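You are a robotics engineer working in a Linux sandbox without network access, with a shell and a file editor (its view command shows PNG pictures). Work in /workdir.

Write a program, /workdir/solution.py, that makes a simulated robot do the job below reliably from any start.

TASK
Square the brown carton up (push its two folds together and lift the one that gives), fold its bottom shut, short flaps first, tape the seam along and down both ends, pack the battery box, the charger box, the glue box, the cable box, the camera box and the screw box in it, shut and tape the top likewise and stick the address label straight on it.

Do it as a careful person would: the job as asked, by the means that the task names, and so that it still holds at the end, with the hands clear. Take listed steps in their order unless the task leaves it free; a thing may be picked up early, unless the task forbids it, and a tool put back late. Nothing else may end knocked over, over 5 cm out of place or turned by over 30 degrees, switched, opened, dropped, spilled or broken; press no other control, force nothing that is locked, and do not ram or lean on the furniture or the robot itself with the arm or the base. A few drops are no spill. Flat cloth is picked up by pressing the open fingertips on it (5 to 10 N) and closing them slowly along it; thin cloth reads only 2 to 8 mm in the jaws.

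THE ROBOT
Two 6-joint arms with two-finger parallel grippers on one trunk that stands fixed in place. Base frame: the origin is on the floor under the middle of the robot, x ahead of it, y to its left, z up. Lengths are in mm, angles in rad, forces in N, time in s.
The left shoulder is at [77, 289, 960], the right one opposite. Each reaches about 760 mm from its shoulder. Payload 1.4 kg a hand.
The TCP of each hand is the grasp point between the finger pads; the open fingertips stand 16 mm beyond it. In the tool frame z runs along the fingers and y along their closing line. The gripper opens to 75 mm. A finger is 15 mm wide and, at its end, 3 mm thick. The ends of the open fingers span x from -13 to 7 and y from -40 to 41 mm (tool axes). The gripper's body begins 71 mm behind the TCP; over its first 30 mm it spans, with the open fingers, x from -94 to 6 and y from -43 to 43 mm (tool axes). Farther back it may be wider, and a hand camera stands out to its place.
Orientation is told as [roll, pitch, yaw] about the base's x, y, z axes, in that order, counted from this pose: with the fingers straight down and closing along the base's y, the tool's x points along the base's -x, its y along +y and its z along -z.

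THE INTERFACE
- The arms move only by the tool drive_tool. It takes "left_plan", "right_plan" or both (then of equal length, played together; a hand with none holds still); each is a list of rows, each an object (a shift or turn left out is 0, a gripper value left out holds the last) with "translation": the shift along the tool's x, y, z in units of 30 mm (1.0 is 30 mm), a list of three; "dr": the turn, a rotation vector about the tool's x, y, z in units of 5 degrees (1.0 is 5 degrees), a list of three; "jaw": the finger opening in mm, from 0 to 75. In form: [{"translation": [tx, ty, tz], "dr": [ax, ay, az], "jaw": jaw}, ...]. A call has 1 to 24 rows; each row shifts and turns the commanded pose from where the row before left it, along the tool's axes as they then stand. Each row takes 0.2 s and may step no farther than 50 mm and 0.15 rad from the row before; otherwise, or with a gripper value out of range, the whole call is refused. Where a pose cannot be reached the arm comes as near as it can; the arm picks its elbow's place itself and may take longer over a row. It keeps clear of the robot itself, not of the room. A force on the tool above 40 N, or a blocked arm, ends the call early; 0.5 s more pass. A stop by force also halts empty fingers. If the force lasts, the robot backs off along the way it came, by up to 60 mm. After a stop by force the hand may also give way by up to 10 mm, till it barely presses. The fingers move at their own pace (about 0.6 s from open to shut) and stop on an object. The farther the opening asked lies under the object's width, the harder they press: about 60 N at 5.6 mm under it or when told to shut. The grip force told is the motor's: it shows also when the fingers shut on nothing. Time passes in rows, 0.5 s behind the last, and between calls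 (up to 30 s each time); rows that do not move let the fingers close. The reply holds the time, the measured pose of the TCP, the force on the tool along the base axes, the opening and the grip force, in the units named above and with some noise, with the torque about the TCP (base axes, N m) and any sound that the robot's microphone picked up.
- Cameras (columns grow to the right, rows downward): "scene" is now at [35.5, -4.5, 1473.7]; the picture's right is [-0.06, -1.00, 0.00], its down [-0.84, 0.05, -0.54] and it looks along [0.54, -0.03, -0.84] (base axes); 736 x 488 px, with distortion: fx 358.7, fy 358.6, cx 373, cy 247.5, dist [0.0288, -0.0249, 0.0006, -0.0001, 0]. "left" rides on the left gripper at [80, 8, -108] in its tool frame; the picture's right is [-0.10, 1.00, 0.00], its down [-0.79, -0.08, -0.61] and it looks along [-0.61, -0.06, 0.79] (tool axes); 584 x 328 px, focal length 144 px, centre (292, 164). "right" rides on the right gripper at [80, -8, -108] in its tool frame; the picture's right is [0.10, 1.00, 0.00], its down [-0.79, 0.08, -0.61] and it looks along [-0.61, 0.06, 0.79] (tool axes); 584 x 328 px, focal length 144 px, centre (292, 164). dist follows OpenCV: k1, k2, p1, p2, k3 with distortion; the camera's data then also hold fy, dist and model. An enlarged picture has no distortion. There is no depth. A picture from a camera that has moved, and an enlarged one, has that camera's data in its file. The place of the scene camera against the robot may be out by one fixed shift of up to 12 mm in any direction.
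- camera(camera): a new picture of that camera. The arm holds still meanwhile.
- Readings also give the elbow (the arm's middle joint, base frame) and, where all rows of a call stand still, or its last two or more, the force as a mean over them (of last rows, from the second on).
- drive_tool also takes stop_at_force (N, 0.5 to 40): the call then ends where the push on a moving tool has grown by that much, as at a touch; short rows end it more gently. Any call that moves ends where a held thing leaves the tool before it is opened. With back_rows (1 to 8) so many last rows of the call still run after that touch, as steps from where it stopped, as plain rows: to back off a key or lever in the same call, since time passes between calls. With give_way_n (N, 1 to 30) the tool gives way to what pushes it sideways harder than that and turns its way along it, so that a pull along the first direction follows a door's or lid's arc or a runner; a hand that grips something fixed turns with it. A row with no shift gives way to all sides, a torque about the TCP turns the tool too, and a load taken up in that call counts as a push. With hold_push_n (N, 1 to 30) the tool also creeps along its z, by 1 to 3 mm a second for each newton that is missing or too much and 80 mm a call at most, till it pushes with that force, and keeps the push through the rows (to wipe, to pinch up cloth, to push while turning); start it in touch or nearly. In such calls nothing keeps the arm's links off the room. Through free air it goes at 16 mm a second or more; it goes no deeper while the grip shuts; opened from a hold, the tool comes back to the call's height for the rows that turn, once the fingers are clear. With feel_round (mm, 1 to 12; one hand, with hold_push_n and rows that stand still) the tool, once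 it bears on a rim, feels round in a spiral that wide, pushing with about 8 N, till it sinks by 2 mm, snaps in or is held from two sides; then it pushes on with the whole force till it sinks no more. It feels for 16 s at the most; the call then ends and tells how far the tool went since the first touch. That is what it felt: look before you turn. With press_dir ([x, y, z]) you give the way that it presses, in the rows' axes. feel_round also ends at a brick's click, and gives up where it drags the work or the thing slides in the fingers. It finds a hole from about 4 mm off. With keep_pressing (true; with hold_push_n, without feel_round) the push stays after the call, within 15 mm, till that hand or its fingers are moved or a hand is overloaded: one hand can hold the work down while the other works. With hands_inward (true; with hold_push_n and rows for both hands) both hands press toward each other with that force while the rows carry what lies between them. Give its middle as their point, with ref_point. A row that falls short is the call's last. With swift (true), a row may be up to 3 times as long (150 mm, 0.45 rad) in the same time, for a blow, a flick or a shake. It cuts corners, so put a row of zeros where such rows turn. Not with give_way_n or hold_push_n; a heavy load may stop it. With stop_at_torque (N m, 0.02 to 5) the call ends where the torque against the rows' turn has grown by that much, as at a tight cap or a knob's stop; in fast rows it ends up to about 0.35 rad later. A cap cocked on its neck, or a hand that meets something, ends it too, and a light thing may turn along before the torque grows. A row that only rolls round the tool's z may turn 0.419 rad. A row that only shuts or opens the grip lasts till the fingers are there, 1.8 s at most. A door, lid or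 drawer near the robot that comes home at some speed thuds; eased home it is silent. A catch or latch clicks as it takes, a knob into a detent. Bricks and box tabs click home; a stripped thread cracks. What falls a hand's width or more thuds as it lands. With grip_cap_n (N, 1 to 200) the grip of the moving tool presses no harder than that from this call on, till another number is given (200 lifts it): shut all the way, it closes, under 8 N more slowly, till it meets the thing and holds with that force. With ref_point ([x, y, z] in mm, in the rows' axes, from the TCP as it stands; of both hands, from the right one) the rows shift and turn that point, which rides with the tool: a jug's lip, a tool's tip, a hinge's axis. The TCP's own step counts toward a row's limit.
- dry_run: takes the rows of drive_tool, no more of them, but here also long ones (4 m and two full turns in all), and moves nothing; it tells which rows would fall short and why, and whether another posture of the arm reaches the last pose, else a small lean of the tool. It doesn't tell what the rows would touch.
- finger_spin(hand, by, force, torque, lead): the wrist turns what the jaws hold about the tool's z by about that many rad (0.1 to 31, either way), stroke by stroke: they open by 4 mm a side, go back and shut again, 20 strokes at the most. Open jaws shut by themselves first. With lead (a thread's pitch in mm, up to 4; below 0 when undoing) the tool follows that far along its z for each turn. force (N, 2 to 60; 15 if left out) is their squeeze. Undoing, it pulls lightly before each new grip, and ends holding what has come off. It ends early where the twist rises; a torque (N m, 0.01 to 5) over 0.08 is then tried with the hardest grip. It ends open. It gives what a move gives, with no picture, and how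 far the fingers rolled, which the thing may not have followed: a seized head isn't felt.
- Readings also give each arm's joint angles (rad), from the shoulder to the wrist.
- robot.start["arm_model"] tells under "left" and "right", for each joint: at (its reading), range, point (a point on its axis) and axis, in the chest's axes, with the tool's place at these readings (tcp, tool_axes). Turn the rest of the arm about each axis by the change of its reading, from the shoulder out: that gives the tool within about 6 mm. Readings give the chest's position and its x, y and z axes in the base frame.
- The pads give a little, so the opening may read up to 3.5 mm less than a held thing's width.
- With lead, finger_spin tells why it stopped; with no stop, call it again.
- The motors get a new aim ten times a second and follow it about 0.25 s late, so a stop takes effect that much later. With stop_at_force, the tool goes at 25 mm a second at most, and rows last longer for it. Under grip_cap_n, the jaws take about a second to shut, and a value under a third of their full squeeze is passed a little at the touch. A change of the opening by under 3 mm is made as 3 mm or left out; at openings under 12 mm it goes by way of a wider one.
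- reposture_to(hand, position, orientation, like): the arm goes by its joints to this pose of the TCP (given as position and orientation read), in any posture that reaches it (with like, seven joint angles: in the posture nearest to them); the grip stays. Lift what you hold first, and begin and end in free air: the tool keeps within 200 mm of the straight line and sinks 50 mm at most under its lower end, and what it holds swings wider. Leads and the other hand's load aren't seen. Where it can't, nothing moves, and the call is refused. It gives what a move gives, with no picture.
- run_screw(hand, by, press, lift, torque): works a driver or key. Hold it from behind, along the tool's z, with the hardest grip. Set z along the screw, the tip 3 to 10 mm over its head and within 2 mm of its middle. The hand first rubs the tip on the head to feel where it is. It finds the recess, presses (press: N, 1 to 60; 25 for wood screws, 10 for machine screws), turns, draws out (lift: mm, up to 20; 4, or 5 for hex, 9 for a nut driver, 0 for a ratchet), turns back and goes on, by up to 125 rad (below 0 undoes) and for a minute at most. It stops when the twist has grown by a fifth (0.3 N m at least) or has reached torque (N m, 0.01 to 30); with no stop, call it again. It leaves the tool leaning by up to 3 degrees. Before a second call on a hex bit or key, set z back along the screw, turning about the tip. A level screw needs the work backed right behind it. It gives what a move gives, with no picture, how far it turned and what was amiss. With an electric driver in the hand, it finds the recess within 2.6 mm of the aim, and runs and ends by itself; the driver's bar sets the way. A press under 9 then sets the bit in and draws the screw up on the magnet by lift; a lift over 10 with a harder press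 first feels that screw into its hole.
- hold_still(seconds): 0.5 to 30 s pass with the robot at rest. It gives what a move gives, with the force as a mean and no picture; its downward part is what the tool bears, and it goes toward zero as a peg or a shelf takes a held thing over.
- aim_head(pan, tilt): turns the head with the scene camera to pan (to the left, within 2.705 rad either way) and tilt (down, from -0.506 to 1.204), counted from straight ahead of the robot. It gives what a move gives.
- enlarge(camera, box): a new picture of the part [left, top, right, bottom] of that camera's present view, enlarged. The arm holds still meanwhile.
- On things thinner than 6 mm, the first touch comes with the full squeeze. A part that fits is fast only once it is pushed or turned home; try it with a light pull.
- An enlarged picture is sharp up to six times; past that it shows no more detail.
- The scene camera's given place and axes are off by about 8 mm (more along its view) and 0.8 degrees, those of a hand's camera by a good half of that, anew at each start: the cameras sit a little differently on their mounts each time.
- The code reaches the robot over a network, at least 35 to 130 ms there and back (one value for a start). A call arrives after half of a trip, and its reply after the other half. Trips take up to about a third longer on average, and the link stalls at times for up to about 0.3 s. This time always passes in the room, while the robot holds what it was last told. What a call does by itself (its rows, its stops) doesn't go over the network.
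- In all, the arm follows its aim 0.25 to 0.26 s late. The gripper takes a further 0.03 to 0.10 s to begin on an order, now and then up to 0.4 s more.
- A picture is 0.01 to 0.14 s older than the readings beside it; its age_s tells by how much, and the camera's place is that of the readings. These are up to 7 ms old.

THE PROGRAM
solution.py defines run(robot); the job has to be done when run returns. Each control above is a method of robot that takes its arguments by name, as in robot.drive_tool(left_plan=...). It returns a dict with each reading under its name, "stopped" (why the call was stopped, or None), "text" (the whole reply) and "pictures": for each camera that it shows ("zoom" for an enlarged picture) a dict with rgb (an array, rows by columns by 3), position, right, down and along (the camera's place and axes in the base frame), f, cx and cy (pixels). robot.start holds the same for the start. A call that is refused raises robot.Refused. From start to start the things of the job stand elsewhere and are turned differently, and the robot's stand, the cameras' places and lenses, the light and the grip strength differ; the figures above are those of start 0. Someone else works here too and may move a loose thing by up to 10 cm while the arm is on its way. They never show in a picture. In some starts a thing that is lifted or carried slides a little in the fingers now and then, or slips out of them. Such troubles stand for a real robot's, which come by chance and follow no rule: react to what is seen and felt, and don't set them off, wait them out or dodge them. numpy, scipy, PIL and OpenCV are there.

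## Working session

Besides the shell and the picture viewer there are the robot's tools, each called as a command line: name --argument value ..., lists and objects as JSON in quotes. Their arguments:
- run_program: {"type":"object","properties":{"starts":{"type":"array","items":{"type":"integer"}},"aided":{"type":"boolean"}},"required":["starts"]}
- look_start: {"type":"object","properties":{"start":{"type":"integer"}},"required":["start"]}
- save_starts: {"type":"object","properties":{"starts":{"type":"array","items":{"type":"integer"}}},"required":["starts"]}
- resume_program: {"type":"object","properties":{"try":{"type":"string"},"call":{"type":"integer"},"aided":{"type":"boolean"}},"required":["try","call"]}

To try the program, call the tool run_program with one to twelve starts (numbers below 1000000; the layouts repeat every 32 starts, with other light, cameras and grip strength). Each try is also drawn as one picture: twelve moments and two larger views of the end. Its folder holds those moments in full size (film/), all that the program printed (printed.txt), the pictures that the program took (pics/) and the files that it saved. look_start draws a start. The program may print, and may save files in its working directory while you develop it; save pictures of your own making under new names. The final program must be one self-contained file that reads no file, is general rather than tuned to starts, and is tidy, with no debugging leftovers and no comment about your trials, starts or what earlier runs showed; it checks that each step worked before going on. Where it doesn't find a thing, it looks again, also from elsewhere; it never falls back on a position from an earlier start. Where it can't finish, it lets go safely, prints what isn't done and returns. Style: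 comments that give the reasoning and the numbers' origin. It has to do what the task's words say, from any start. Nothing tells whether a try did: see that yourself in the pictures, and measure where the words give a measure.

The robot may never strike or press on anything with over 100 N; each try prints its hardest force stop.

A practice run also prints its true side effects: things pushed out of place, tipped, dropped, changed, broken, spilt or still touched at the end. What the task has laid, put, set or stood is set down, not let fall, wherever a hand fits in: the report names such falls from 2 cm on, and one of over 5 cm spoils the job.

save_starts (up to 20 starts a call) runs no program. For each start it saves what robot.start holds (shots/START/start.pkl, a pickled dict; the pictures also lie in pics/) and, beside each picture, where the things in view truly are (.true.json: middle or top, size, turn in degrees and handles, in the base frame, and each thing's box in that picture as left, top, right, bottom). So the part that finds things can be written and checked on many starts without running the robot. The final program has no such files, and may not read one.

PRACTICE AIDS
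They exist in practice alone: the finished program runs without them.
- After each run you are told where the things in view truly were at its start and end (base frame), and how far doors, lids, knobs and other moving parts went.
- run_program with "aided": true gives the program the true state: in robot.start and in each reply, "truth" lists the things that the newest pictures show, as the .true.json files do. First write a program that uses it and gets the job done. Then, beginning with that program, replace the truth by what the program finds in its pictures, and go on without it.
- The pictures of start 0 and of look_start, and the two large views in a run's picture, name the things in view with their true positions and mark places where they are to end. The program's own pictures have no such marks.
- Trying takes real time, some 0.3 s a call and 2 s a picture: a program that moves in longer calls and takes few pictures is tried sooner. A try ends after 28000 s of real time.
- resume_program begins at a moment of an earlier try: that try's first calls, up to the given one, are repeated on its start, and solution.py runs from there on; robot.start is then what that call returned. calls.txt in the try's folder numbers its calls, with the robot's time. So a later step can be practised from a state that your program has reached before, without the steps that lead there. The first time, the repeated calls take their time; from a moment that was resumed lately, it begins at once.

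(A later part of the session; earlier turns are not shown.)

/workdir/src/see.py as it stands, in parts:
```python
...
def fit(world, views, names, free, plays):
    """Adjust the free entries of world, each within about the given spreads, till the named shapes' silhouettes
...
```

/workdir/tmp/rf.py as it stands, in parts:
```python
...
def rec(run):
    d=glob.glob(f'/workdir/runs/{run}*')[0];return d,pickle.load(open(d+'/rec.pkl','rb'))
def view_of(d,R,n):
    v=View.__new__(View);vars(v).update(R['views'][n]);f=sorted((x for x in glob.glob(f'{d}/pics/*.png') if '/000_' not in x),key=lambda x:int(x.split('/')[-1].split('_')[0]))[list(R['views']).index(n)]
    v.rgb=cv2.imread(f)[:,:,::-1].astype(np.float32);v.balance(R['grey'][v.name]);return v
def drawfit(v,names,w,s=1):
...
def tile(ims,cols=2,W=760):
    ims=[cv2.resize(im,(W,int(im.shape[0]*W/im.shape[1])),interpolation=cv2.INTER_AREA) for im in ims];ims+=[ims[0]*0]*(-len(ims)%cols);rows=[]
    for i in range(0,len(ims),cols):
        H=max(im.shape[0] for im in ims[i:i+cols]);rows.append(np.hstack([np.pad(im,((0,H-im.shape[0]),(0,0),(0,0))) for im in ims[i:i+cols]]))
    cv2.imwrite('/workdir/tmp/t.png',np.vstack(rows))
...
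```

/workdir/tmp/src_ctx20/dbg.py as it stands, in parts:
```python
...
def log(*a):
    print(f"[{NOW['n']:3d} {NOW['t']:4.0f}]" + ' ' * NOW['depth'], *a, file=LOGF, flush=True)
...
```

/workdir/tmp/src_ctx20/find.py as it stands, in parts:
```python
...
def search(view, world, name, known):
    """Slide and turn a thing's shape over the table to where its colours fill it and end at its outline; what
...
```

```bash
cd /workdir && sed -n 452,525p runs/119_start1029/log.txt | cut -c1-190
```

```text
[365  643] ===== stand it upright
[366  643] FIT carton 0.92 [366] [421.7 -82.4  44.1  90.3  90.   90.   90.   90.    0.    0.    0.    0.    1. ] | true 
[366  643] > carry
[366  643]  > keep_room
[367  643]   FIT battery 0.91 [367] [398.7 168.   -0.3] | true None
[367  643]   FIT charger 1.00 [367] [426.2 284.7 -90.4] | true None
[367  643]   FIT glue 1.00 [367] [306.9 303.6   0.3] | true None
[367  643]   FIT cable 0.96 [367] [499.8 270.9 -90.9] | true None
[367  643]   FIT camera 0.91 [367] [346.9 240.4  -0.8] | true None
[367  643]   FIT screw 1.00 [367] [289.1 181.3  54.3] | true None
[368  648]  m19 l:[311  32 887] lag[-3  2 -1] P[0 0 0] w0 
[369  653]  m23 r:[ 539 -197  880] lag[-4 -3  6] P[0 0 0] w0 
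[371  653]  FIT carton 0.72 [370, 371] [427.1 -84.2  44.5  91.4  90.   90.   90.   90.    0.    0.    0.    0.    1. ] | true 
[372  654]  m1 l:[329  14 887] lag[ 0  1 -1] P[0 0 0] w0 r:[ 526 -183  883] lag[-1 -1  3] P[0 0 0] w0 
[373  655]  m1 r:[ 524 -185  887] lag[ 1  1 -1] P[0 0 0] w0 
[374  656]  m3 l:[338   6 887] lag[ 2 -1 -1] P[0 0 0] w0 r:[ 513 -173  888] lag[ 2  0 -2] P[0 0 0] w0 
[375  657]  m4 l:[338   3 888] lag[ 3  1 -2] P[ 6 -6  0] w0 r:[ 511 -170  888] lag[ 3 -2 -2] P[-6  6  0] w0 
[376  662]  m21 l:[384  74 886] lag[ 1 -1  0] P[0 0 0] w0 r:[ 383 -176  883] lag[2 3 3] P[0 0 0] w0 
[377  664]  m5 l:[385 111 886] lag[0 2 0] P[0 0 0] w0 r:[ 383 -213  885] lag[2 0 1] P[0 0 0] w0 
[378  667] m16 l:[150 544 985] lag[ 2 -2 -1] P[0 0 0] w0 
[379  671] m16 r:[ 152 -541  983] lag[ 0 -1  1] P[0 0 0] w0 
[380  671] FIT carton 0.91 [380] [383.3 -52.3   0.7  90.4  90.   90.   90.   90.    0.    0.    0.    0.    1. ] | true 
[380  671] > carry
[380  671]  > keep_room
[381  671]   FIT battery 0.90 [381] [398.7 168.1  -0.3] | true None
[381  671]   FIT charger 1.00 [381] [426.2 284.7 -90.4] | true None
[381  671]   FIT glue 1.00 [381] [306.9 303.6   0.3] | true None
[381  671]   FIT cable 0.95 [381] [499.8 270.9 -90.9] | true None
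[381  671]   FIT camera 0.91 [381] [346.9 240.4  -0.8] | true None
[381  671]   FIT screw 1.00 [381] [289.1 181.3  54.3] | true None
[382  676]  m20 l:[381 111 862] lag[1 0 1] P[0 0 0] w0 
[383  680]  m17 r:[ 388 -213  867] lag[-3 -2 -4] P[0 0 0] w0 
[385  680]  FIT carton 0.75 [384, 385] [380.5 -52.6   1.6  90.7  90.   90.   90.   90.    0.    0.    0.    0.    1. ] | true 
[386  681]  m1 l:[380  87 866] lag[-3  1 -3] P[0 0 0] w0 r:[ 387 -191  864] lag[-3 -2 -1] P[0 0 0] w0 
[387  682]  m1 l:[379  87 865] lag[-2  1 -2] P[0 0 0] w0 r:[ 382 -192  859] lag[ 2 -1  4] P[0 0 0] w0 
[388  683]  m1 l:[375  88 862] lag[ 2 -1  1] P[0 0 0] w0 r:[ 379 -192  858] lag[ 5 -1  5] P[0 0 0] w0 
[389  684]  m3 l:[372  73 856] lag[ 5 -1  7] P[0 0 0] w0 r:[ 377 -178  857] lag[7 0 6] P[0 0 0] w0 
[390  685]  m4 l:[370  69 856] lag[7 2 7] P[  0 -10   0] w0 r:[ 374 -173  857] lag[10 -2  6] P[ 0 10  0] w0 
[391  691]  m24 l:[361  74 818] lag[11 -1  9] P[0 0 0] w0 r:[ 368 -170  833] lag[ 4 -3 -5] P[0 0 0] w0 
[392  692]  m3 l:[365  76 816] lag[ 7 -3 11] P[0 0 0] w0 r:[ 367 -175  828] lag[ 5  2 -1] P[0 0 0] w0 
[393  694]  m5 l:[362 115 818] lag[10 -2 10] P[0 0 0] w0 r:[ 375 -212  829] lag[-3 -1 -1] P[0 0 0] w0 
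[394  697] m16 l:[151 542 985] lag[ 1  1 -1] P[0 0 0] w0 
[395  700] m13 r:[ 151 -543  987] lag[ 0  0 -3] P[0 0 0] w0 
[396  700] FIT carton 0.38 [396] [401.  -49.2  -2.1  89.6  90.   90.   90.   90.    0.    0.    0.    0.    2. ] | true 
[396  700] FIT carton 0.70 [396] [353.9 -49.6  -2.5  90.   90.   90.   90.   90.    0.    0.    0.    0.    1. ] | true 
[398  702] FIT carton 0.84 [398] [399.2 -51.7  -2.7  90.4  90.   90.   90.   90.    0.    0.    0.    0.    2. ] | true 
[398  702] FIT carton 0.91 [398] [399.1 -52.8  -3.1  90.7  90.   90.   90.   90.    0.    0.    0.    0.    2. ] | true 
[398  702] FIT carton 0.85 [398] [399.1 -52.   -2.8  90.5  90.   90.   90.   90.    0.    0.    0.    0.    2. ] | true 
[398  702] FIT carton 0.96 [398] [352.7 -49.   -2.5  89.6  90.   90.   90.   90.    0.    0.    0.    0.    1. ] | true 
[399  702] FIT carton 0.69 [399] [353.8 -49.7  -2.6  89.9  90.   90.   90.   90.    0.    0.    0.    0.    1. ] | true 
[399  702] > carry
[399  702]  > keep_room
[400  702]   FIT battery 0.91 [400] [398.8 168.1  -0.3] | true None
[400  702]   FIT charger 1.00 [400] [426.2 284.7 -90.4] | true None
[400  702]   FIT glue 1.00 [400] [307.  303.6   0.3] | true None
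[400  702]   FIT cable 0.93 [400] [499.9 270.9 -90.9] | true None
[400  702]   FIT camera 0.90 [400] [347.  240.4  -0.8] | true None
[400  702]   FIT screw 1.00 [400] [289.2 181.3  54.4] | true None
[401  706]  m16 l:[360 111 886] lag[2 2 0] P[0 0 0] w0 
[402  710]  m14 r:[ 345 -210  885] lag[ 1 -2  1] P[0 0 0] w0 
[404  710]  FIT carton 0.59 [403, 404] [351.3 -48.   -2.3  89.4  90.   90.   90.   90.    0.    0.    0.    0.    1. ] | true 
[405  711]  m1 l:[356  90 887] lag[ 1  2 -1] P[0 0 0] w0 r:[ 343 -187  885] lag[ 3 -1  1] P[0 0 0] w0 
[406  712]  m1 l:[357  93 886] lag[ 0 -1  0] P[0 0 0] w0 r:[ 345 -187  886] lag[ 1 -1  0] P[0 0 0] w0 
[407  713]  m3 l:[353  79 885] lag[ 3 -2  1] P[0 0 0] w0 r:[ 348 -173  888] lag[-2  0 -2] P[0 0 0] w0 
[408  714]  m4 l:[354  66 895] lag[ 2  9 -9] P[ 0 -8  0] w0 r:[ 343 -162  893] lag[ 3 -9 -7] P[0 8 0] w0 
[408  714]  EXC carry Failed('the fingertips are not on the end walls')
[408  714] > back_off
[409  715]  m3 l:[357  67 896] lag[-3 -2 -1] P[0 0 0] w0 r:[ 345 -164  893] lag[-2  2  0] P[0 0 0] w0 
[410  717]  m6 l:[336  89 947] lag[3 2 2] P[0 0 0] w0 
[411  719]  m6 r:[ 325 -184  943] lag[ 2 -1  3] P[0 0 0] w0 
[412  723] m16 l:[151 543 985] lag[ 1 -1 -1] P[0 0 0] w0 
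[413  726] m15 r:[ 151 -540  984] lag[ 0 -3  0] P[0 0 0] w0 
[414  726] FIT carton 0.57 [414] [352.5 -43.4  -2.7  90.   90.   90.   90.   90.    0.    0.    0.    0.    1. ] | true 
[416  728] FIT carton 0.97 [416] [351.7 -41.3  -2.5  89.6  90.   90.   90.   90.    0.    0.    0.    0.    1. ] | true 
```

```bash
cd /workdir && cat > tmp/sv4.py <<'E'
exec(open('/workdir/tmp/rf.py').read().split("if __name__")[0])
np.set_printoptions(precision=1,suppress=True,linewidth=200)
d,R=rec('119_start1029'); ims=[]
F=[f for f in R['fits'] if f[0]==396]
for f in F:
    V=view_of(d,R,f[2][0]); print(f[1]['carton'],f[7]['carton'],f[6]); ims.append(drawfit(V,['carton'],f[7],1))
F=[f for f in R['fits'] if f[0]==398]; print(len(F))
f=[f for f in F if f[6]>0.9 and f[7]['carton'][-1]==2][0]
w=f[7]; V=view_of(d,R,396); print(fit(w,[V],['carton'],{'carton':(15,15,8,6)},(25,10,4)),w['carton']); ims.append(drawfit(V,['carton'],w,1))
V=view_of(d,R,399); print(fit(w,[V],['carton'],{'carton':(15,15,8,6)},(25,10,4)),w['carton']); ims.append(drawfit(V,['carton'],w,1))
tile(ims,2,736)
E
python3 -W ignore tmp/sv4.py; sed -n 79,107p src/things.py
```

```text
[385.  -50.    0.   90.7  90.   90.   90.   90.    0.    0.    0.    0.    2. ] [401.  -49.2  -2.1  89.6  90.   90.   90.   90.    0.    0.    0.    0.    2. ] 0.37815126050420167
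[383.3 -52.3   0.7  90.4  90.   90.   90.   90.    0.    0.    0.    0.    1. ] [353.9 -49.6  -2.5  90.   90.   90.   90.   90.    0.    0.    0.    0.    1. ] 0.7
11
0.3526570048309179 [401.  -51.7  -2.8  90.3  90.   90.   90.   90.    0.    0.    0.    0.    2. ]
0.36213991769547327 [400.9 -49.3  -2.3  89.5  90.   90.   90.   90.    0.    0.    0.    0.    2. ]
@functools.lru_cache(64)
def carton_shape(state):
    """The state is x, y, yaw, the angle of the walls (0 flat, 90 square) and the flaps' angles (0 open,
    90 shut): left, back, right and front at the bottom, then at the top. The carton begins lying on its
    front wall, bottom toward -x; the last entry tells how often it has been tipped away from the robot."""
    tipped = round(state[TIPPED])
    lean = 2 * HALF_WIDE * vec(0, -cos(state[3]), sin(state[3]))
    hinges = [vec(0, HALF_LONG, -HALF_WIDE), vec(0, HALF_LONG, -HALF_WIDE) + lean,
              vec(0, -HALF_LONG, -HALF_WIDE) + lean, vec(0, -HALF_LONG, -HALF_WIDE)]
    parts = []
    for side in range(4):
        start, run = hinges[side], hinges[(side + 1) % 4] - hinges[side]
        along = unit(run)
        out, high = np.cross(along, X), HALF_HIGH - (4 if side % 2 == 0 else 0)
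        parts.append(start - high * X + CORNERS @ [2 * high * X, run, CARD * out])
        for end, angle in ((-1, state[4 + side]), (1, state[8 + side])):
            edge, face = end * cos(angle) * X - sin(angle) * out, end * sin(angle) * X + cos(angle) * out
            root = start + 3 * along + end * high * X + CARD / 2 * (out - face)
            parts.append(root + CORNERS @ [FLAP * edge, run - 6 * along, CARD * face])
    middle, K = on_table(state, MIDDLE[tipped])
    return [("card", p) for p in placed(parts, (middle, K @ turn(Y, 90 * tipped)))]


def shape_of(name, *state):
    if name in BOXES:
        return box_shape(name, state)
    if name == "gun":
        return gun_shape(on_table(state, GUN_HEIGHT))
    return {"carton": carton_shape, "label": label_shape, "board": board_shape}[name](state)
```

View /workdir/tmp/t.png

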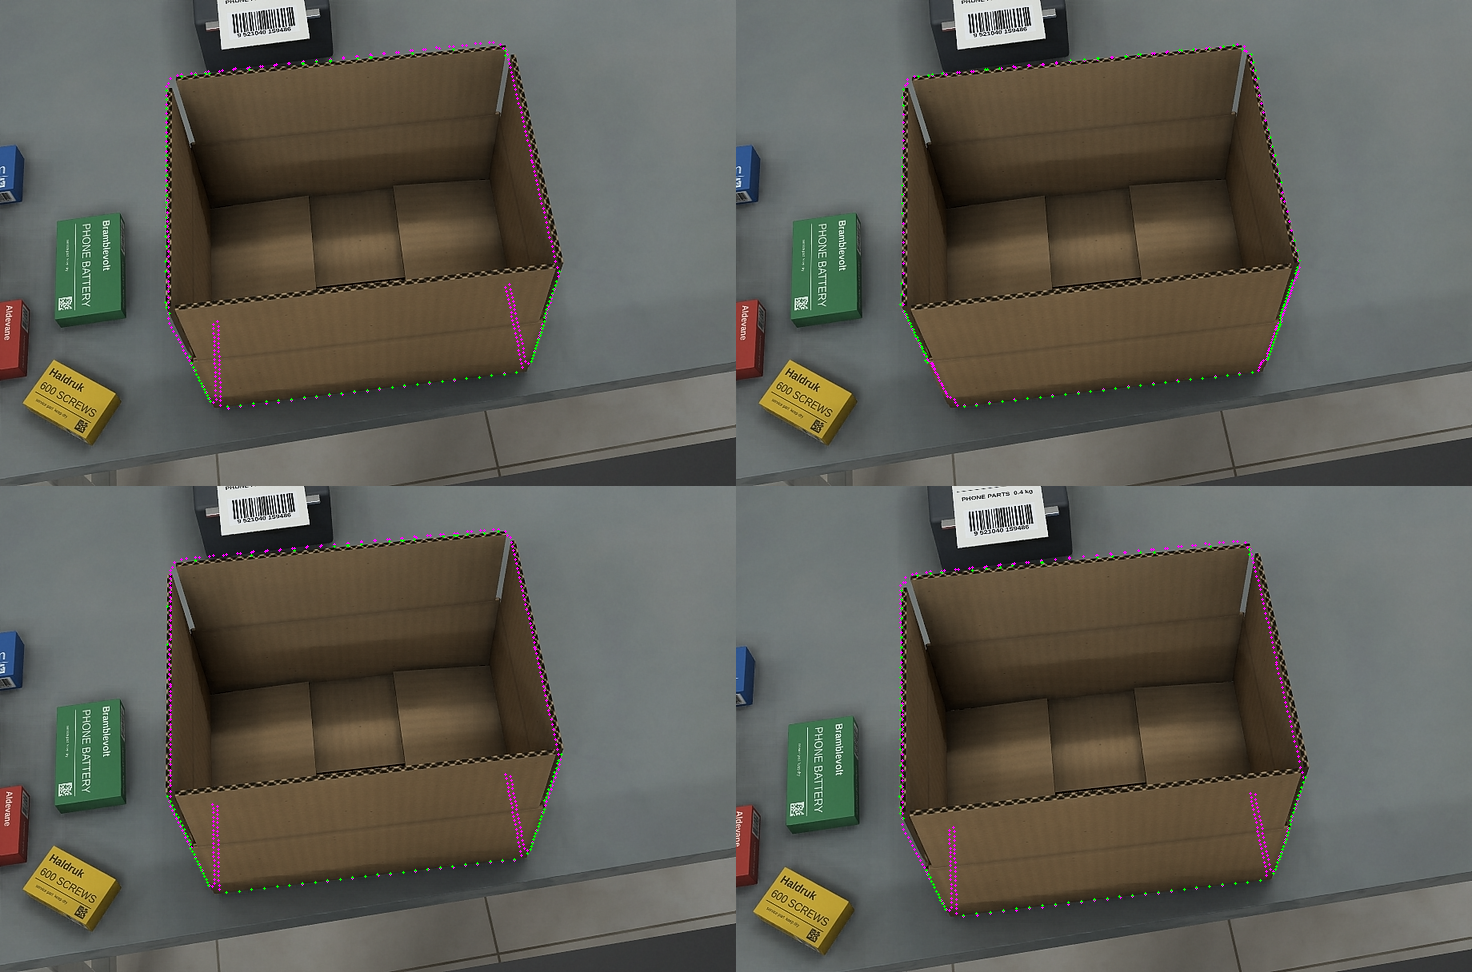

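```bash
cd /workdir && cat src/poses.py; cat tmp/tipstat.py | head -30
```

```text
# ---------------------------------------------------------------- the hands' poses at the carton

def ledge_pose(place, ahead, height):
    """The left fingertip's corner at the near edge of the flat carton, leant so far that the rising flap misses
    it; leant more to the right where the carton is hard to reach, but not so far that the camera meets the flap."""
    return tip_at(local(place, ahead, -16, height), leaning(place[2], 34, -np.clip(25 - (place[1] + 150) / 4, 25, 35), 90), TIP_CORNER)


def lifting_pose(place, angle, table=TABLE + 2.5):
    """The right fingers as a wedge under the right fold; as that rises they move to the face of its wall. Far to
    the right, the hand begins turned more toward the robot, so that the arm need not stretch."""
    R = leaning(place[2] - 12 - np.clip(-(place[1] + 240) / 4, 0, 10) * max(1 - angle / 90, 0), 10, 40)
    at_fold = local(place, -35, -HALF_LONG - 172 * cos(angle), table + 2 + 172 * sin(angle)) + R[:, 2] * min(4 + angle, 25)
    on_wall = local(place, -20, -HALF_LONG - 150 * cos(angle) - 8 * sin(angle), table + 2 + 150 * sin(angle) - 8 * cos(angle))
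    return tip_at(at_fold + (on_wall - at_fold) * np.clip((angle - 60) / 30, 0, 1), R)


def poke_pose(hand, stop, lean, off=0.0):
    """A shut fingertip on an end wall. A stop is the point between the fingertips, the carton's yaw and how far it
    has been tipped; the lean is forward and inward."""
    (point, yaw, tipped), side = stop, SIDE[hand]
    return tip_at(point + turn(Z, yaw) @ Y * side * (HALF_LONG + 3 + off), leaning(yaw, lean[0] - tipped, -lean[1] * side))


def short_flap_pose(hand, place, top, angle, off=3.0):
    """A fingertip outside a short flap. Past 100 degrees it moves toward the crease and stands more upright,
    to stay clear of the end wall."""
    side, past = SIDE[hand], max(angle - 100, 0)
    arm = 68 - 0.3 * past
    point = local(place, 0, side * (HALF_LONG + 1 - arm * sin(angle) + off * cos(angle)), top - 4 + arm * cos(angle) + off * sin(angle))
    return tip_at(point, leaning(place[2], 5, -side * (28 - 0.3 * past), 90 * side))


def long_flap_pose(hand, place, top, angle, off=3.0):
    """The left fingertip outside the near long flap, the right one outside the far flap, leant as its reach needs."""
    side, arm = SIDE[hand], 67 - 0.12 * max(angle - 50, 0)
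    point = local(place, -side * (HALF_WIDE + 2 - arm * sin(angle) + off * cos(angle)), 8 * side - 5, top - 1 + arm * cos(angle) + off * sin(angle))
    forward = 10 if hand == "left" else np.clip(6 + (math.hypot(place[0] + 25, place[1] + 280) - 450) / 2.5, 6, 24)
    return tip_at(point, leaning(place[2], forward, -48 * side, 90 * side))


def straddle_pose(place, top, above):
    """The open left fingers astride the seam, one on each long flap. They stand as upright as the arm's reach
    allows: so they can press hardest."""
    lean = max(25 + (math.hypot(place[0] - 60, place[1] - 300) - 550) / 5, 21) + above / 6
    return tip_at(local(place, 0, 45, top + 1 + above), leaning(place[2], 0, -lean, 90), TIP_CORNER)


def pin_pose(place, top, above):
    """The left fingertip on the far flap, beside the roller's track."""
    return tip_at(local(place, 66, 30, top + above), leaning(place[2] - 142, 52, 0, -90))


def peering_pose(place, top):
    """The right hand beside the far right end wall, which the scene camera cannot see."""
    return tip_at(local(place, 30, -210, top), leaning(place[2], 60, 0))


def taping_pose(place, held, along, height, pitch, aside=0.0):
    """The right hand level, across the seam, with the gun's head down and pitched toward the way it goes. The
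    place given is the roller's; held is the gun's pose in the tool frame."""
    gun = tip_at(local(place, aside, along, height), leaning(place[2], 90, 0, pitch) @ TAPE_GRIP[1].T, ROLLER)
    return compose(gun, inverse(held))


def balls_of(name, pose):
    """Balls that cover a box or the gun at this pose."""
    if name == "gun":
        balls = np.array([(*ROLL, 56), (*ROLLER, 14), (*(ROLL + ROLLER) / 2, 30), (-110, HANDLE_Y, 0, 17), (-142, HANDLE_Y, 0, 17)])
    else:
        length, width, height = BOXES[name]
        balls = np.array([(x * (length - height), y * (width - height), height, height) for x in (-1, 0, 1) for y in (-1, 1)]) / 2
    return carried_along(balls, pose)


def hand_for(name):
    return "right" if name == "gun" else "left"


def frame_of(name, state):
    return on_table(state, GUN_HEIGHT if name == "gun" else TABLE)


def grasps_for(name, upright=False):
    """Tool poses in a thing's own frame, the plainest first. For packing only nearly upright ones will do; they hold
    a box 18 mm off its middle, so that the hand's bulk and its camera both fit between the carton's ends. A thing that
    lies far off and crosswise is taken askew."""
    if name == "gun":
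        others = [(skew, forward, roll) for skew in (0, 25, -25) for forward, roll in ((0, 0), (15, 0), (30, 0), (40, 0), (15, 180), (-15, 180), (-15, 0))]
        return [TAPE_GRIP] + [(CARRY_POINT, leaning(skew, forward, 0, roll)) for skew, forward, roll in others if not upright]
    length, _, height = BOXES[name]
    # Leant farther to the side, the higher finger would pass over the box.
    slants = itertools.product((0, 20, -20), (0, 9, -9))
    leans = [(0, 10, 0)] if upright else [(skew, f * s, side) for skew, side in slants for f in (0, 10, 20, 30, 40, 46, 53) for s in (1, -1)]
    yaws = (0, 180) if upright or length > 60 else (0, 180, 90, 270)
    return [tip_at(turn(Z, yaw) @ vec(18 * upright, 0, max(height - 15, 5 + 10 * abs(sin(forward)))), leaning(yaw + skew, forward, side))
            for skew, forward, side in leans for yaw in yaws]


def drawing_pose(name, place, lean, above=0.0):
    """The left fingertip on the middle of a box's top."""
    return tip_at(vec(*place[:2], TABLE + BOXES[name][2] + above), leaning(heading(place - SHOULDER["left"]), lean, 0, 75))


def skew_of(grasp):
    return wrap(heading(grasp[1][:, 1]), 90)


def squared(grasp):
    """The grasp once the closing fingers have turned the thing square to them."""
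    return grasp[0], turn(Z, -skew_of(grasp)) @ grasp[1]


def width_in(name, grasp):
    """How wide the thing is between the fingers, which cover some 30 mm of its length."""
    across = 21.0 if name == "gun" else BOXES[name][1 if abs(grasp[1][1, 1]) > 0.7 else 0]
    return (across + 30 * abs(sin(skew_of(grasp)))) / cos(skew_of(grasp))


# Where each box goes: how far ahead of the carton's middle, on which other box, and how far the hand leans for it
# to get its bulk past the wall. The ends stay free for the short flaps to swing in.
LANES = {"battery": (-3, (), 0), "charger": (54, (), 22), "glue": (-55, (), -14),
         "cable": (-3, ("battery",), 0), "camera": (50, ("charger",), 18), "screw": (-3, ("battery", "cable"), 0)}


def packing_pose(place, name, grasp):
    """The left hand lengthwise in the carton, camera to the left: only so does it fit in."""
    ahead, under, lean = LANES[name]
    height = TABLE + 2 * CARD + sum(BOXES[other][2] for other in under) + BOXES[name][1] / 2 * abs(sin(lean))
    K = turn(Z, place[2]) @ turn(Y, -lean) @ turn(Z, 90 if grasp[1][0, 0] > 0 else -90)
    return compose((local(place, ahead, 0, height), K), grasp)


def entry_pose(place, lean):
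    """A held box just over the open top flaps."""
    return tip_at(local(place, 0, -12, MIDDLE[3] + HALF_HIGH + FLAP + 42), leaning(place[2], lean * 2 / 3, -lean, 90))


def label_pose(place, along, height, roll, skew, lean=55):
    """One left finger over the label and one under it, pitched about its short side; skew brings the arm in from the left."""
    return tip_at(local(place, along, 0, height), turn(Z, place[2]) @ turn(Y, 90 - lean) @ leaning(skew, 90, 0, roll))


def label_spot(place):
    """On the near long flap, long side along the seam, as the board shows it."""
    return vec(*local(place, -42, 0, 0)[:2], place[2] - 90)


def dab_pose(spot, along, across, above=0.0):
    """The right fingertip on the label."""
    return tip_at(local(spot, along, across, TOP[3] + above), leaning(spot[2], -25, 25))


def poke_point(place, tipped, offset):
    """The point between the fingertips: so far from the walls' middle toward the top flaps."""
    return local(place, 0, 0, MIDDLE[tipped]) + turn(Z, place[2]) @ turn(Y, 90 * tipped) @ X * offset


def moving_way(start, end, tipped):
    """Stops that take the carton elsewhere, held over its centre of mass. On its taped bottom it is slid, as it may
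    be too heavy for the fingertips; else it is lifted a little, so that no open flap catches on the table."""
    a, b = (poke_point(place, tipped, (0, -10, 0, 18)[tipped]) for place in (start, end))
    way = [(a + (b - a) * t, start[2] + (end[2] - start[2]) * t, 0) for t in (0, 0.25, 0.5, 0.75, 1)]
    return way if tipped == 3 else [way[0], *((point + 7 * Z, yaw, 0) for point, yaw, _ in way), way[-1]]


def tipping_way(start, end, tipped):
    """Stops that turn the carton a quarter round its centre of mass, its lowest edge 20 mm over the table. It comes
    toward the robot before it goes aside, to pass the label feeder."""
    offset = 13 if tipped else 0
    a, b = poke_point(start, tipped, offset), poke_point(end, tipped + 1, offset)
    way = [(a, start[2], 0)]
    for angle in range(0, 91, 15):
        point = a + (b - a) * vec(sin(angle), angle / 90, 0)
        point[2] = TABLE + 20 + (a[2] - TABLE) * cos(angle) + (b[2] - TABLE) * sin(angle)
        way.append((point, start[2] + (end[2] - start[2]) * angle / 90, angle))
    return way + [(b - Z, end[2], 90)]


def swept_by(way):
    """Balls on the open tube's faces at each of these stops."""
    grid = np.array(list(itertools.product(np.linspace(-1, 1, 7), np.linspace(-1, 1, 7), (-1, 0, 1))))
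    points = np.vstack([point + grid * (HALF_HIGH + FLAP, HALF_LONG, HALF_WIDE) @ (turn(Z, yaw) @ turn(Y, angle)).T for point, yaw, angle in way])
    return np.column_stack([points, np.full(len(points), CARD)])


def squeeze_for(way):
    """Newtons on each end wall: turning the carton over in the air needs more than shifting it."""
    return 10.0 if way[-1][2] else 8.0


def flat_between(a, b, t):
    """The flat carton part of the way from one place to another, turning about its own middle."""
    start, end = local(a, 0, -HALF_WIDE, 0), local(b, 0, -HALF_WIDE, 0)
    yaw = a[2] + wrap(b[2] - a[2]) * t
    return vec(*local((*(start + (end - start) * t)[:2], yaw), 0, HALF_WIDE, 0)[:2], yaw)


def flat_footprint(place, left=HALF_LONG):
    return footprint(place, (-HALF_HIGH - FLAP, HALF_HIGH + FLAP), (-HALF_LONG - 2 * HALF_WIDE, left))
import glob,re,sys
import numpy as np
for f in sorted(glob.glob('runs/*_start*/log.txt')):
    n=int(f[5:8])
    if n<int(sys.argv[1]): continue
    L=open(f).read().split('\n')
    try: i=next(k for k,l in enumerate(L) if '===== turn its bottom up' in l)
    except StopIteration: continue
    try: j=next(k for k in range(i,len(L)) if re.search(r'P\[ *-?\d+ +-(10|9) ',L[k]))
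    except StopIteration: continue
    def nums(l): return [np.array(list(map(int,m.split()))) for m in re.findall(r'(?:[lr]:|lag)\[([^\]]*)\]',l)]
    a=nums(L[j]); 
    try: b=nums(L[j+1])
    except: continue
    pre=[l for l in L[i:j] if 'FIT carton' in l][-1]
    post=next((l for l in L[j:] if 'FIT carton' in l),'')
    w=lambda l:(re.findall(r'[lr]w=(\d+)',l) or ['?'])[0]
    if len(a)<4 or len(b)<4: continue
    print(f[5:-8].ljust(12),'at',a[0],'lagz',a[1][2],a[3][2],'dz',a[0][2]-a[2][2],'dx',a[0][0]-a[2][0],'| end lag',b[1],b[3],'w',w(pre),w(post),post.split()[4] if post else '')
```

```bash
cd /workdir && cat > tmp/tip2.py <<'E'
import glob,re,sys
import numpy as np
def nums(l): return [np.array(list(map(int,m.split()))) for m in re.findall(r'(?:[lr]:|lag)\[([^\]]*)\]',l)]
rows=[]
for f in sorted(glob.glob('runs/*_start*/log.txt')):
    if int(f[5:8])<int(sys.argv[1]): continue
    L=open(f).read().split('\n')
    for j,l in enumerate(L):
        if re.search(r' m4 .*P\[ *-?\d+ +-10 ',l) and j+1<len(L) and ' m2' in L[j+1][:22]:
            a=nums(l); b=nums(L[j+1]); 
            pre=[x for x in L[:j] if 'FIT carton' in x][-1]; t=re.search(r'(\d)\. *\] \|',pre)
            post=next((x for x in L[j:] if 'FIT carton' in x),''); 
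            if not t or not post or len(b)<4: continue
            v=[float(x) for x in re.findall(r'\[([^\]]*)\]',post)[-1 if 'inside' not in post else 2].split()]
            rows.append((int(t[1]),f[5:-8],(a[1]+a[3])[[0,2]]/2,(a[1]-a[3])[[0,2]],post.split('carton')[1].split()[0],v[:3]))
for t in (0,1,2):
    r=[x for x in rows if x[0]==t]; m=np.array([x[2] for x in r]); print(t,len(r),'mean',m.mean(0).round(1),'sd',m.std(0).round(1), 'n>4',(np.linalg.norm(m,axis=1)>4).sum())
    for x in r:
        if np.linalg.norm(x[2])>5.5 or float(x[4])<0.75: print('   ',*x[1:])
E
python3 tmp/tip2.py 80; grep -n -B2 -A22 'def settle' src/bot.py
```

```text
0 87 mean [ 1.6 -1.5] sd [1.2 1.2] n>4 4
    080_start5 [3.5 1. ] [1 0] 0.55 [377.1, -48.8, 1.5]
    080_start6 [3.5 1.5] [1 1] 0.64 [398.0, -44.4, 3.7]
    085_start12 [ 0. -2.] [-4 -2] 0.41 [381.3, -50.3, -0.7]
    085_start14 [ 1. -1.] [ 0 -2] 0.04 [339.7, -59.9, -3.6]
    085_start14 [ 2.5 -0.5] [1 1] 0.09 [351.1, -49.5, 4.5]
    085_start14 [ 1.  -0.5] [ 2 -1] 0.02 [353.0, -52.6, 5.7]
    085_start14 [ 1. -2.] [-2 -2] 0.00 [356.6, -54.8, 3.8]
    085_start14 [ 1.5 -0.5] [ 1 -1] 0.03 [355.3, -63.2, 1.3]
    090_start8 [ 1. -2.] [2 0] 0.68 [377.2, -34.9, 0.5]
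    094_start17 [ 1. -3.] [ 0 -4] 0.46 [394.2, -48.3, 0.5]
    094_start18 [ 1.5 -1.5] [ 3 -1] 0.71 [350.1, -45.9, 1.8]
    094_start20 [ 2.5 -1. ] [1 0] 0.54 [397.6, -49.4, 1.4]
    098_start18 [ 1.5 -3. ] [ 3 -2] 0.42 [349.7, -44.8, 2.9]
    098_start20 [ 2.  -3.5] [ 2 -1] 0.56 [396.5, -43.7, 3.1]
    098_start29 [ 1.5 -3.5] [ 3 -3] 0.57 [364.0, -56.3, -2.6]
    099_start0 [ 0.5 -1. ] [-1 -2] 0.55 [395.5, -38.8, -2.4]
    099_start10 [ 1. -4.] [ 0 -6] 0.52 [390.0, -47.9, 1.9]
    099_start14 [ 2.  -1.5] [ 2 -1] 0.59 [476.1, -206.0, -3.9]
    099_start27 [ 1.5 -3.5] [ 3 -1] 0.56 [375.4, -39.9, 5.8]
    099_start30 [ 1. -2.] [-2  0] 0.50 [362.1, -63.1, 0.7]
    099_start31 [ 0.  -2.5] [ 0 -3] 0.53 [462.0, -109.7, 3.3]
    099_start31 [-1.  -3.5] [ 0 -1] 0.53 [364.5, -31.1, 1.5]
    102_start14 [ 2.5 -0.5] [-1 -3] 0.58 [338.0, -87.6, 4.1]
    102_start27 [ 3. -2.] [ 0 -2] 0.57 [376.4, -50.8, 1.0]
    102_start30 [ 3. -1.] [ 0 -2] 0.57 [364.4, -66.8, 0.4]
    102_start31 [ 1.5 -1.5] [-1 -3] 0.58 [364.9, -29.7, 2.4]
    104_start11 [ 2.  -1.5] [ 0 -5] 0.50 [392.9, -41.4, 5.3]
    104_start25 [ 2. -2.] [-2 -4] 0.55 [396.0, -49.1, 0.6]
    104_start26 [ 3.5 -1. ] [-3 -6] 0.57 [395.0, -92.8, 0.9]
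    105_start20 [ 2.5 -1.5] [ 1 -3] 0.54 [397.3, -45.5, 2.3]
    105_start4 [ 1.5 -2. ] [1 0] 0.49 [396.5, -49.0, 1.6]
    105_start5 [ 2.5 -2.5] [-1 -7] 0.06 [351.4, -63.1, 1.7]
    111_start12 [ 1.5 -2. ] [1 0] 0.48 [381.1, -51.8, -0.5]
    111_start46 [ 1.5 -2.5] [ 3 -3] 0.56 [337.8, -90.2, 3.3]
    111_start6 [ 0.5 -2.5] [1 7] 0.55 [395.8, -49.8, 1.6]
    111_start9 [1.5 0.5] [-1 -3] 0.51 [379.5, -70.3, -1.1]
    112_start1037 [ 1.5 -2. ] [-1 -2] 0.54 [365.2, -46.3, 2.4]
    119_start1031 [ 2.5 -0.5] [-1 -3] 0.46 [411.5, -22.7, -1.2]
1 64 mean [ 1.5 -0.2] sd [1.5 1.7] n>4 3
    111_start6 [3.5 3. ] [1 4] 0.71 [398.9, -51.9, -0.0]
    119_start1029 [8.5 6.5] [-3  1] 0.38 [401.0, -49.2, -2.1]
    119_start1030 [ 0.  -1.5] [ 0 -1] 0.71 [395.4, -47.5, -0.5]
2 63 mean [ 1.5 -0.3] sd [1.5 1.4] n>4 4
    105_start17 [4. 4.] [2 8] 0.99 [397.8, -51.4, 0.2]
    112_start1024 [-6.5 -4.5] [9 7] 1.00 [393.1, -35.5, -0.2]
208-        return path
209-
210:    def settle(self, *hands, within=1.5, tries=4):
211-        """In free air: lead each joint on by what it still lacks."""
212-        for _ in range(tries):
213-            off = [h for h in hands if np.any(np.array(apart(self.pose(h), self.goal(h))) > (within, max(0.6, within / 2)))]
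214-            if not off:
215-                return
216-            for hand in off:
217-                arm = self.arm[hand]
218-                lack = arm.q - read_joints(self.reply, hand)
219-                lack[np.abs(lack) < (0.0015, 0.0015, 0.0015, 0.003, 0.003, 0.005)] = 0
220-                arm.trim = np.clip(arm.trim + lack * np.array([arm.drag < -0.9, arm.drag > 0.9]), -TRIM_LIMIT, TRIM_LIMIT)
221-                arm.drag = np.where(lack != 0, np.sign(lack), arm.drag)
222-            self.play({h: [self.goal(h)] for h in off})
223-
224-    def spot(self, hand, pose=None):
225-        """Where the working point (fingertip, roller) is, now or at the given pose."""
226-        p, R = pose or self.pose(hand)
227-        return p + R @ self.arm[hand].point
228-
229-    def bear(self, hand, pose, push, **options):
230-        """Press down on something. The goal then goes to the height at which the hand has come to rest, so that it
231-        presses with just that push."""
232-        self.line(hand, pose, push=push, **options)
```

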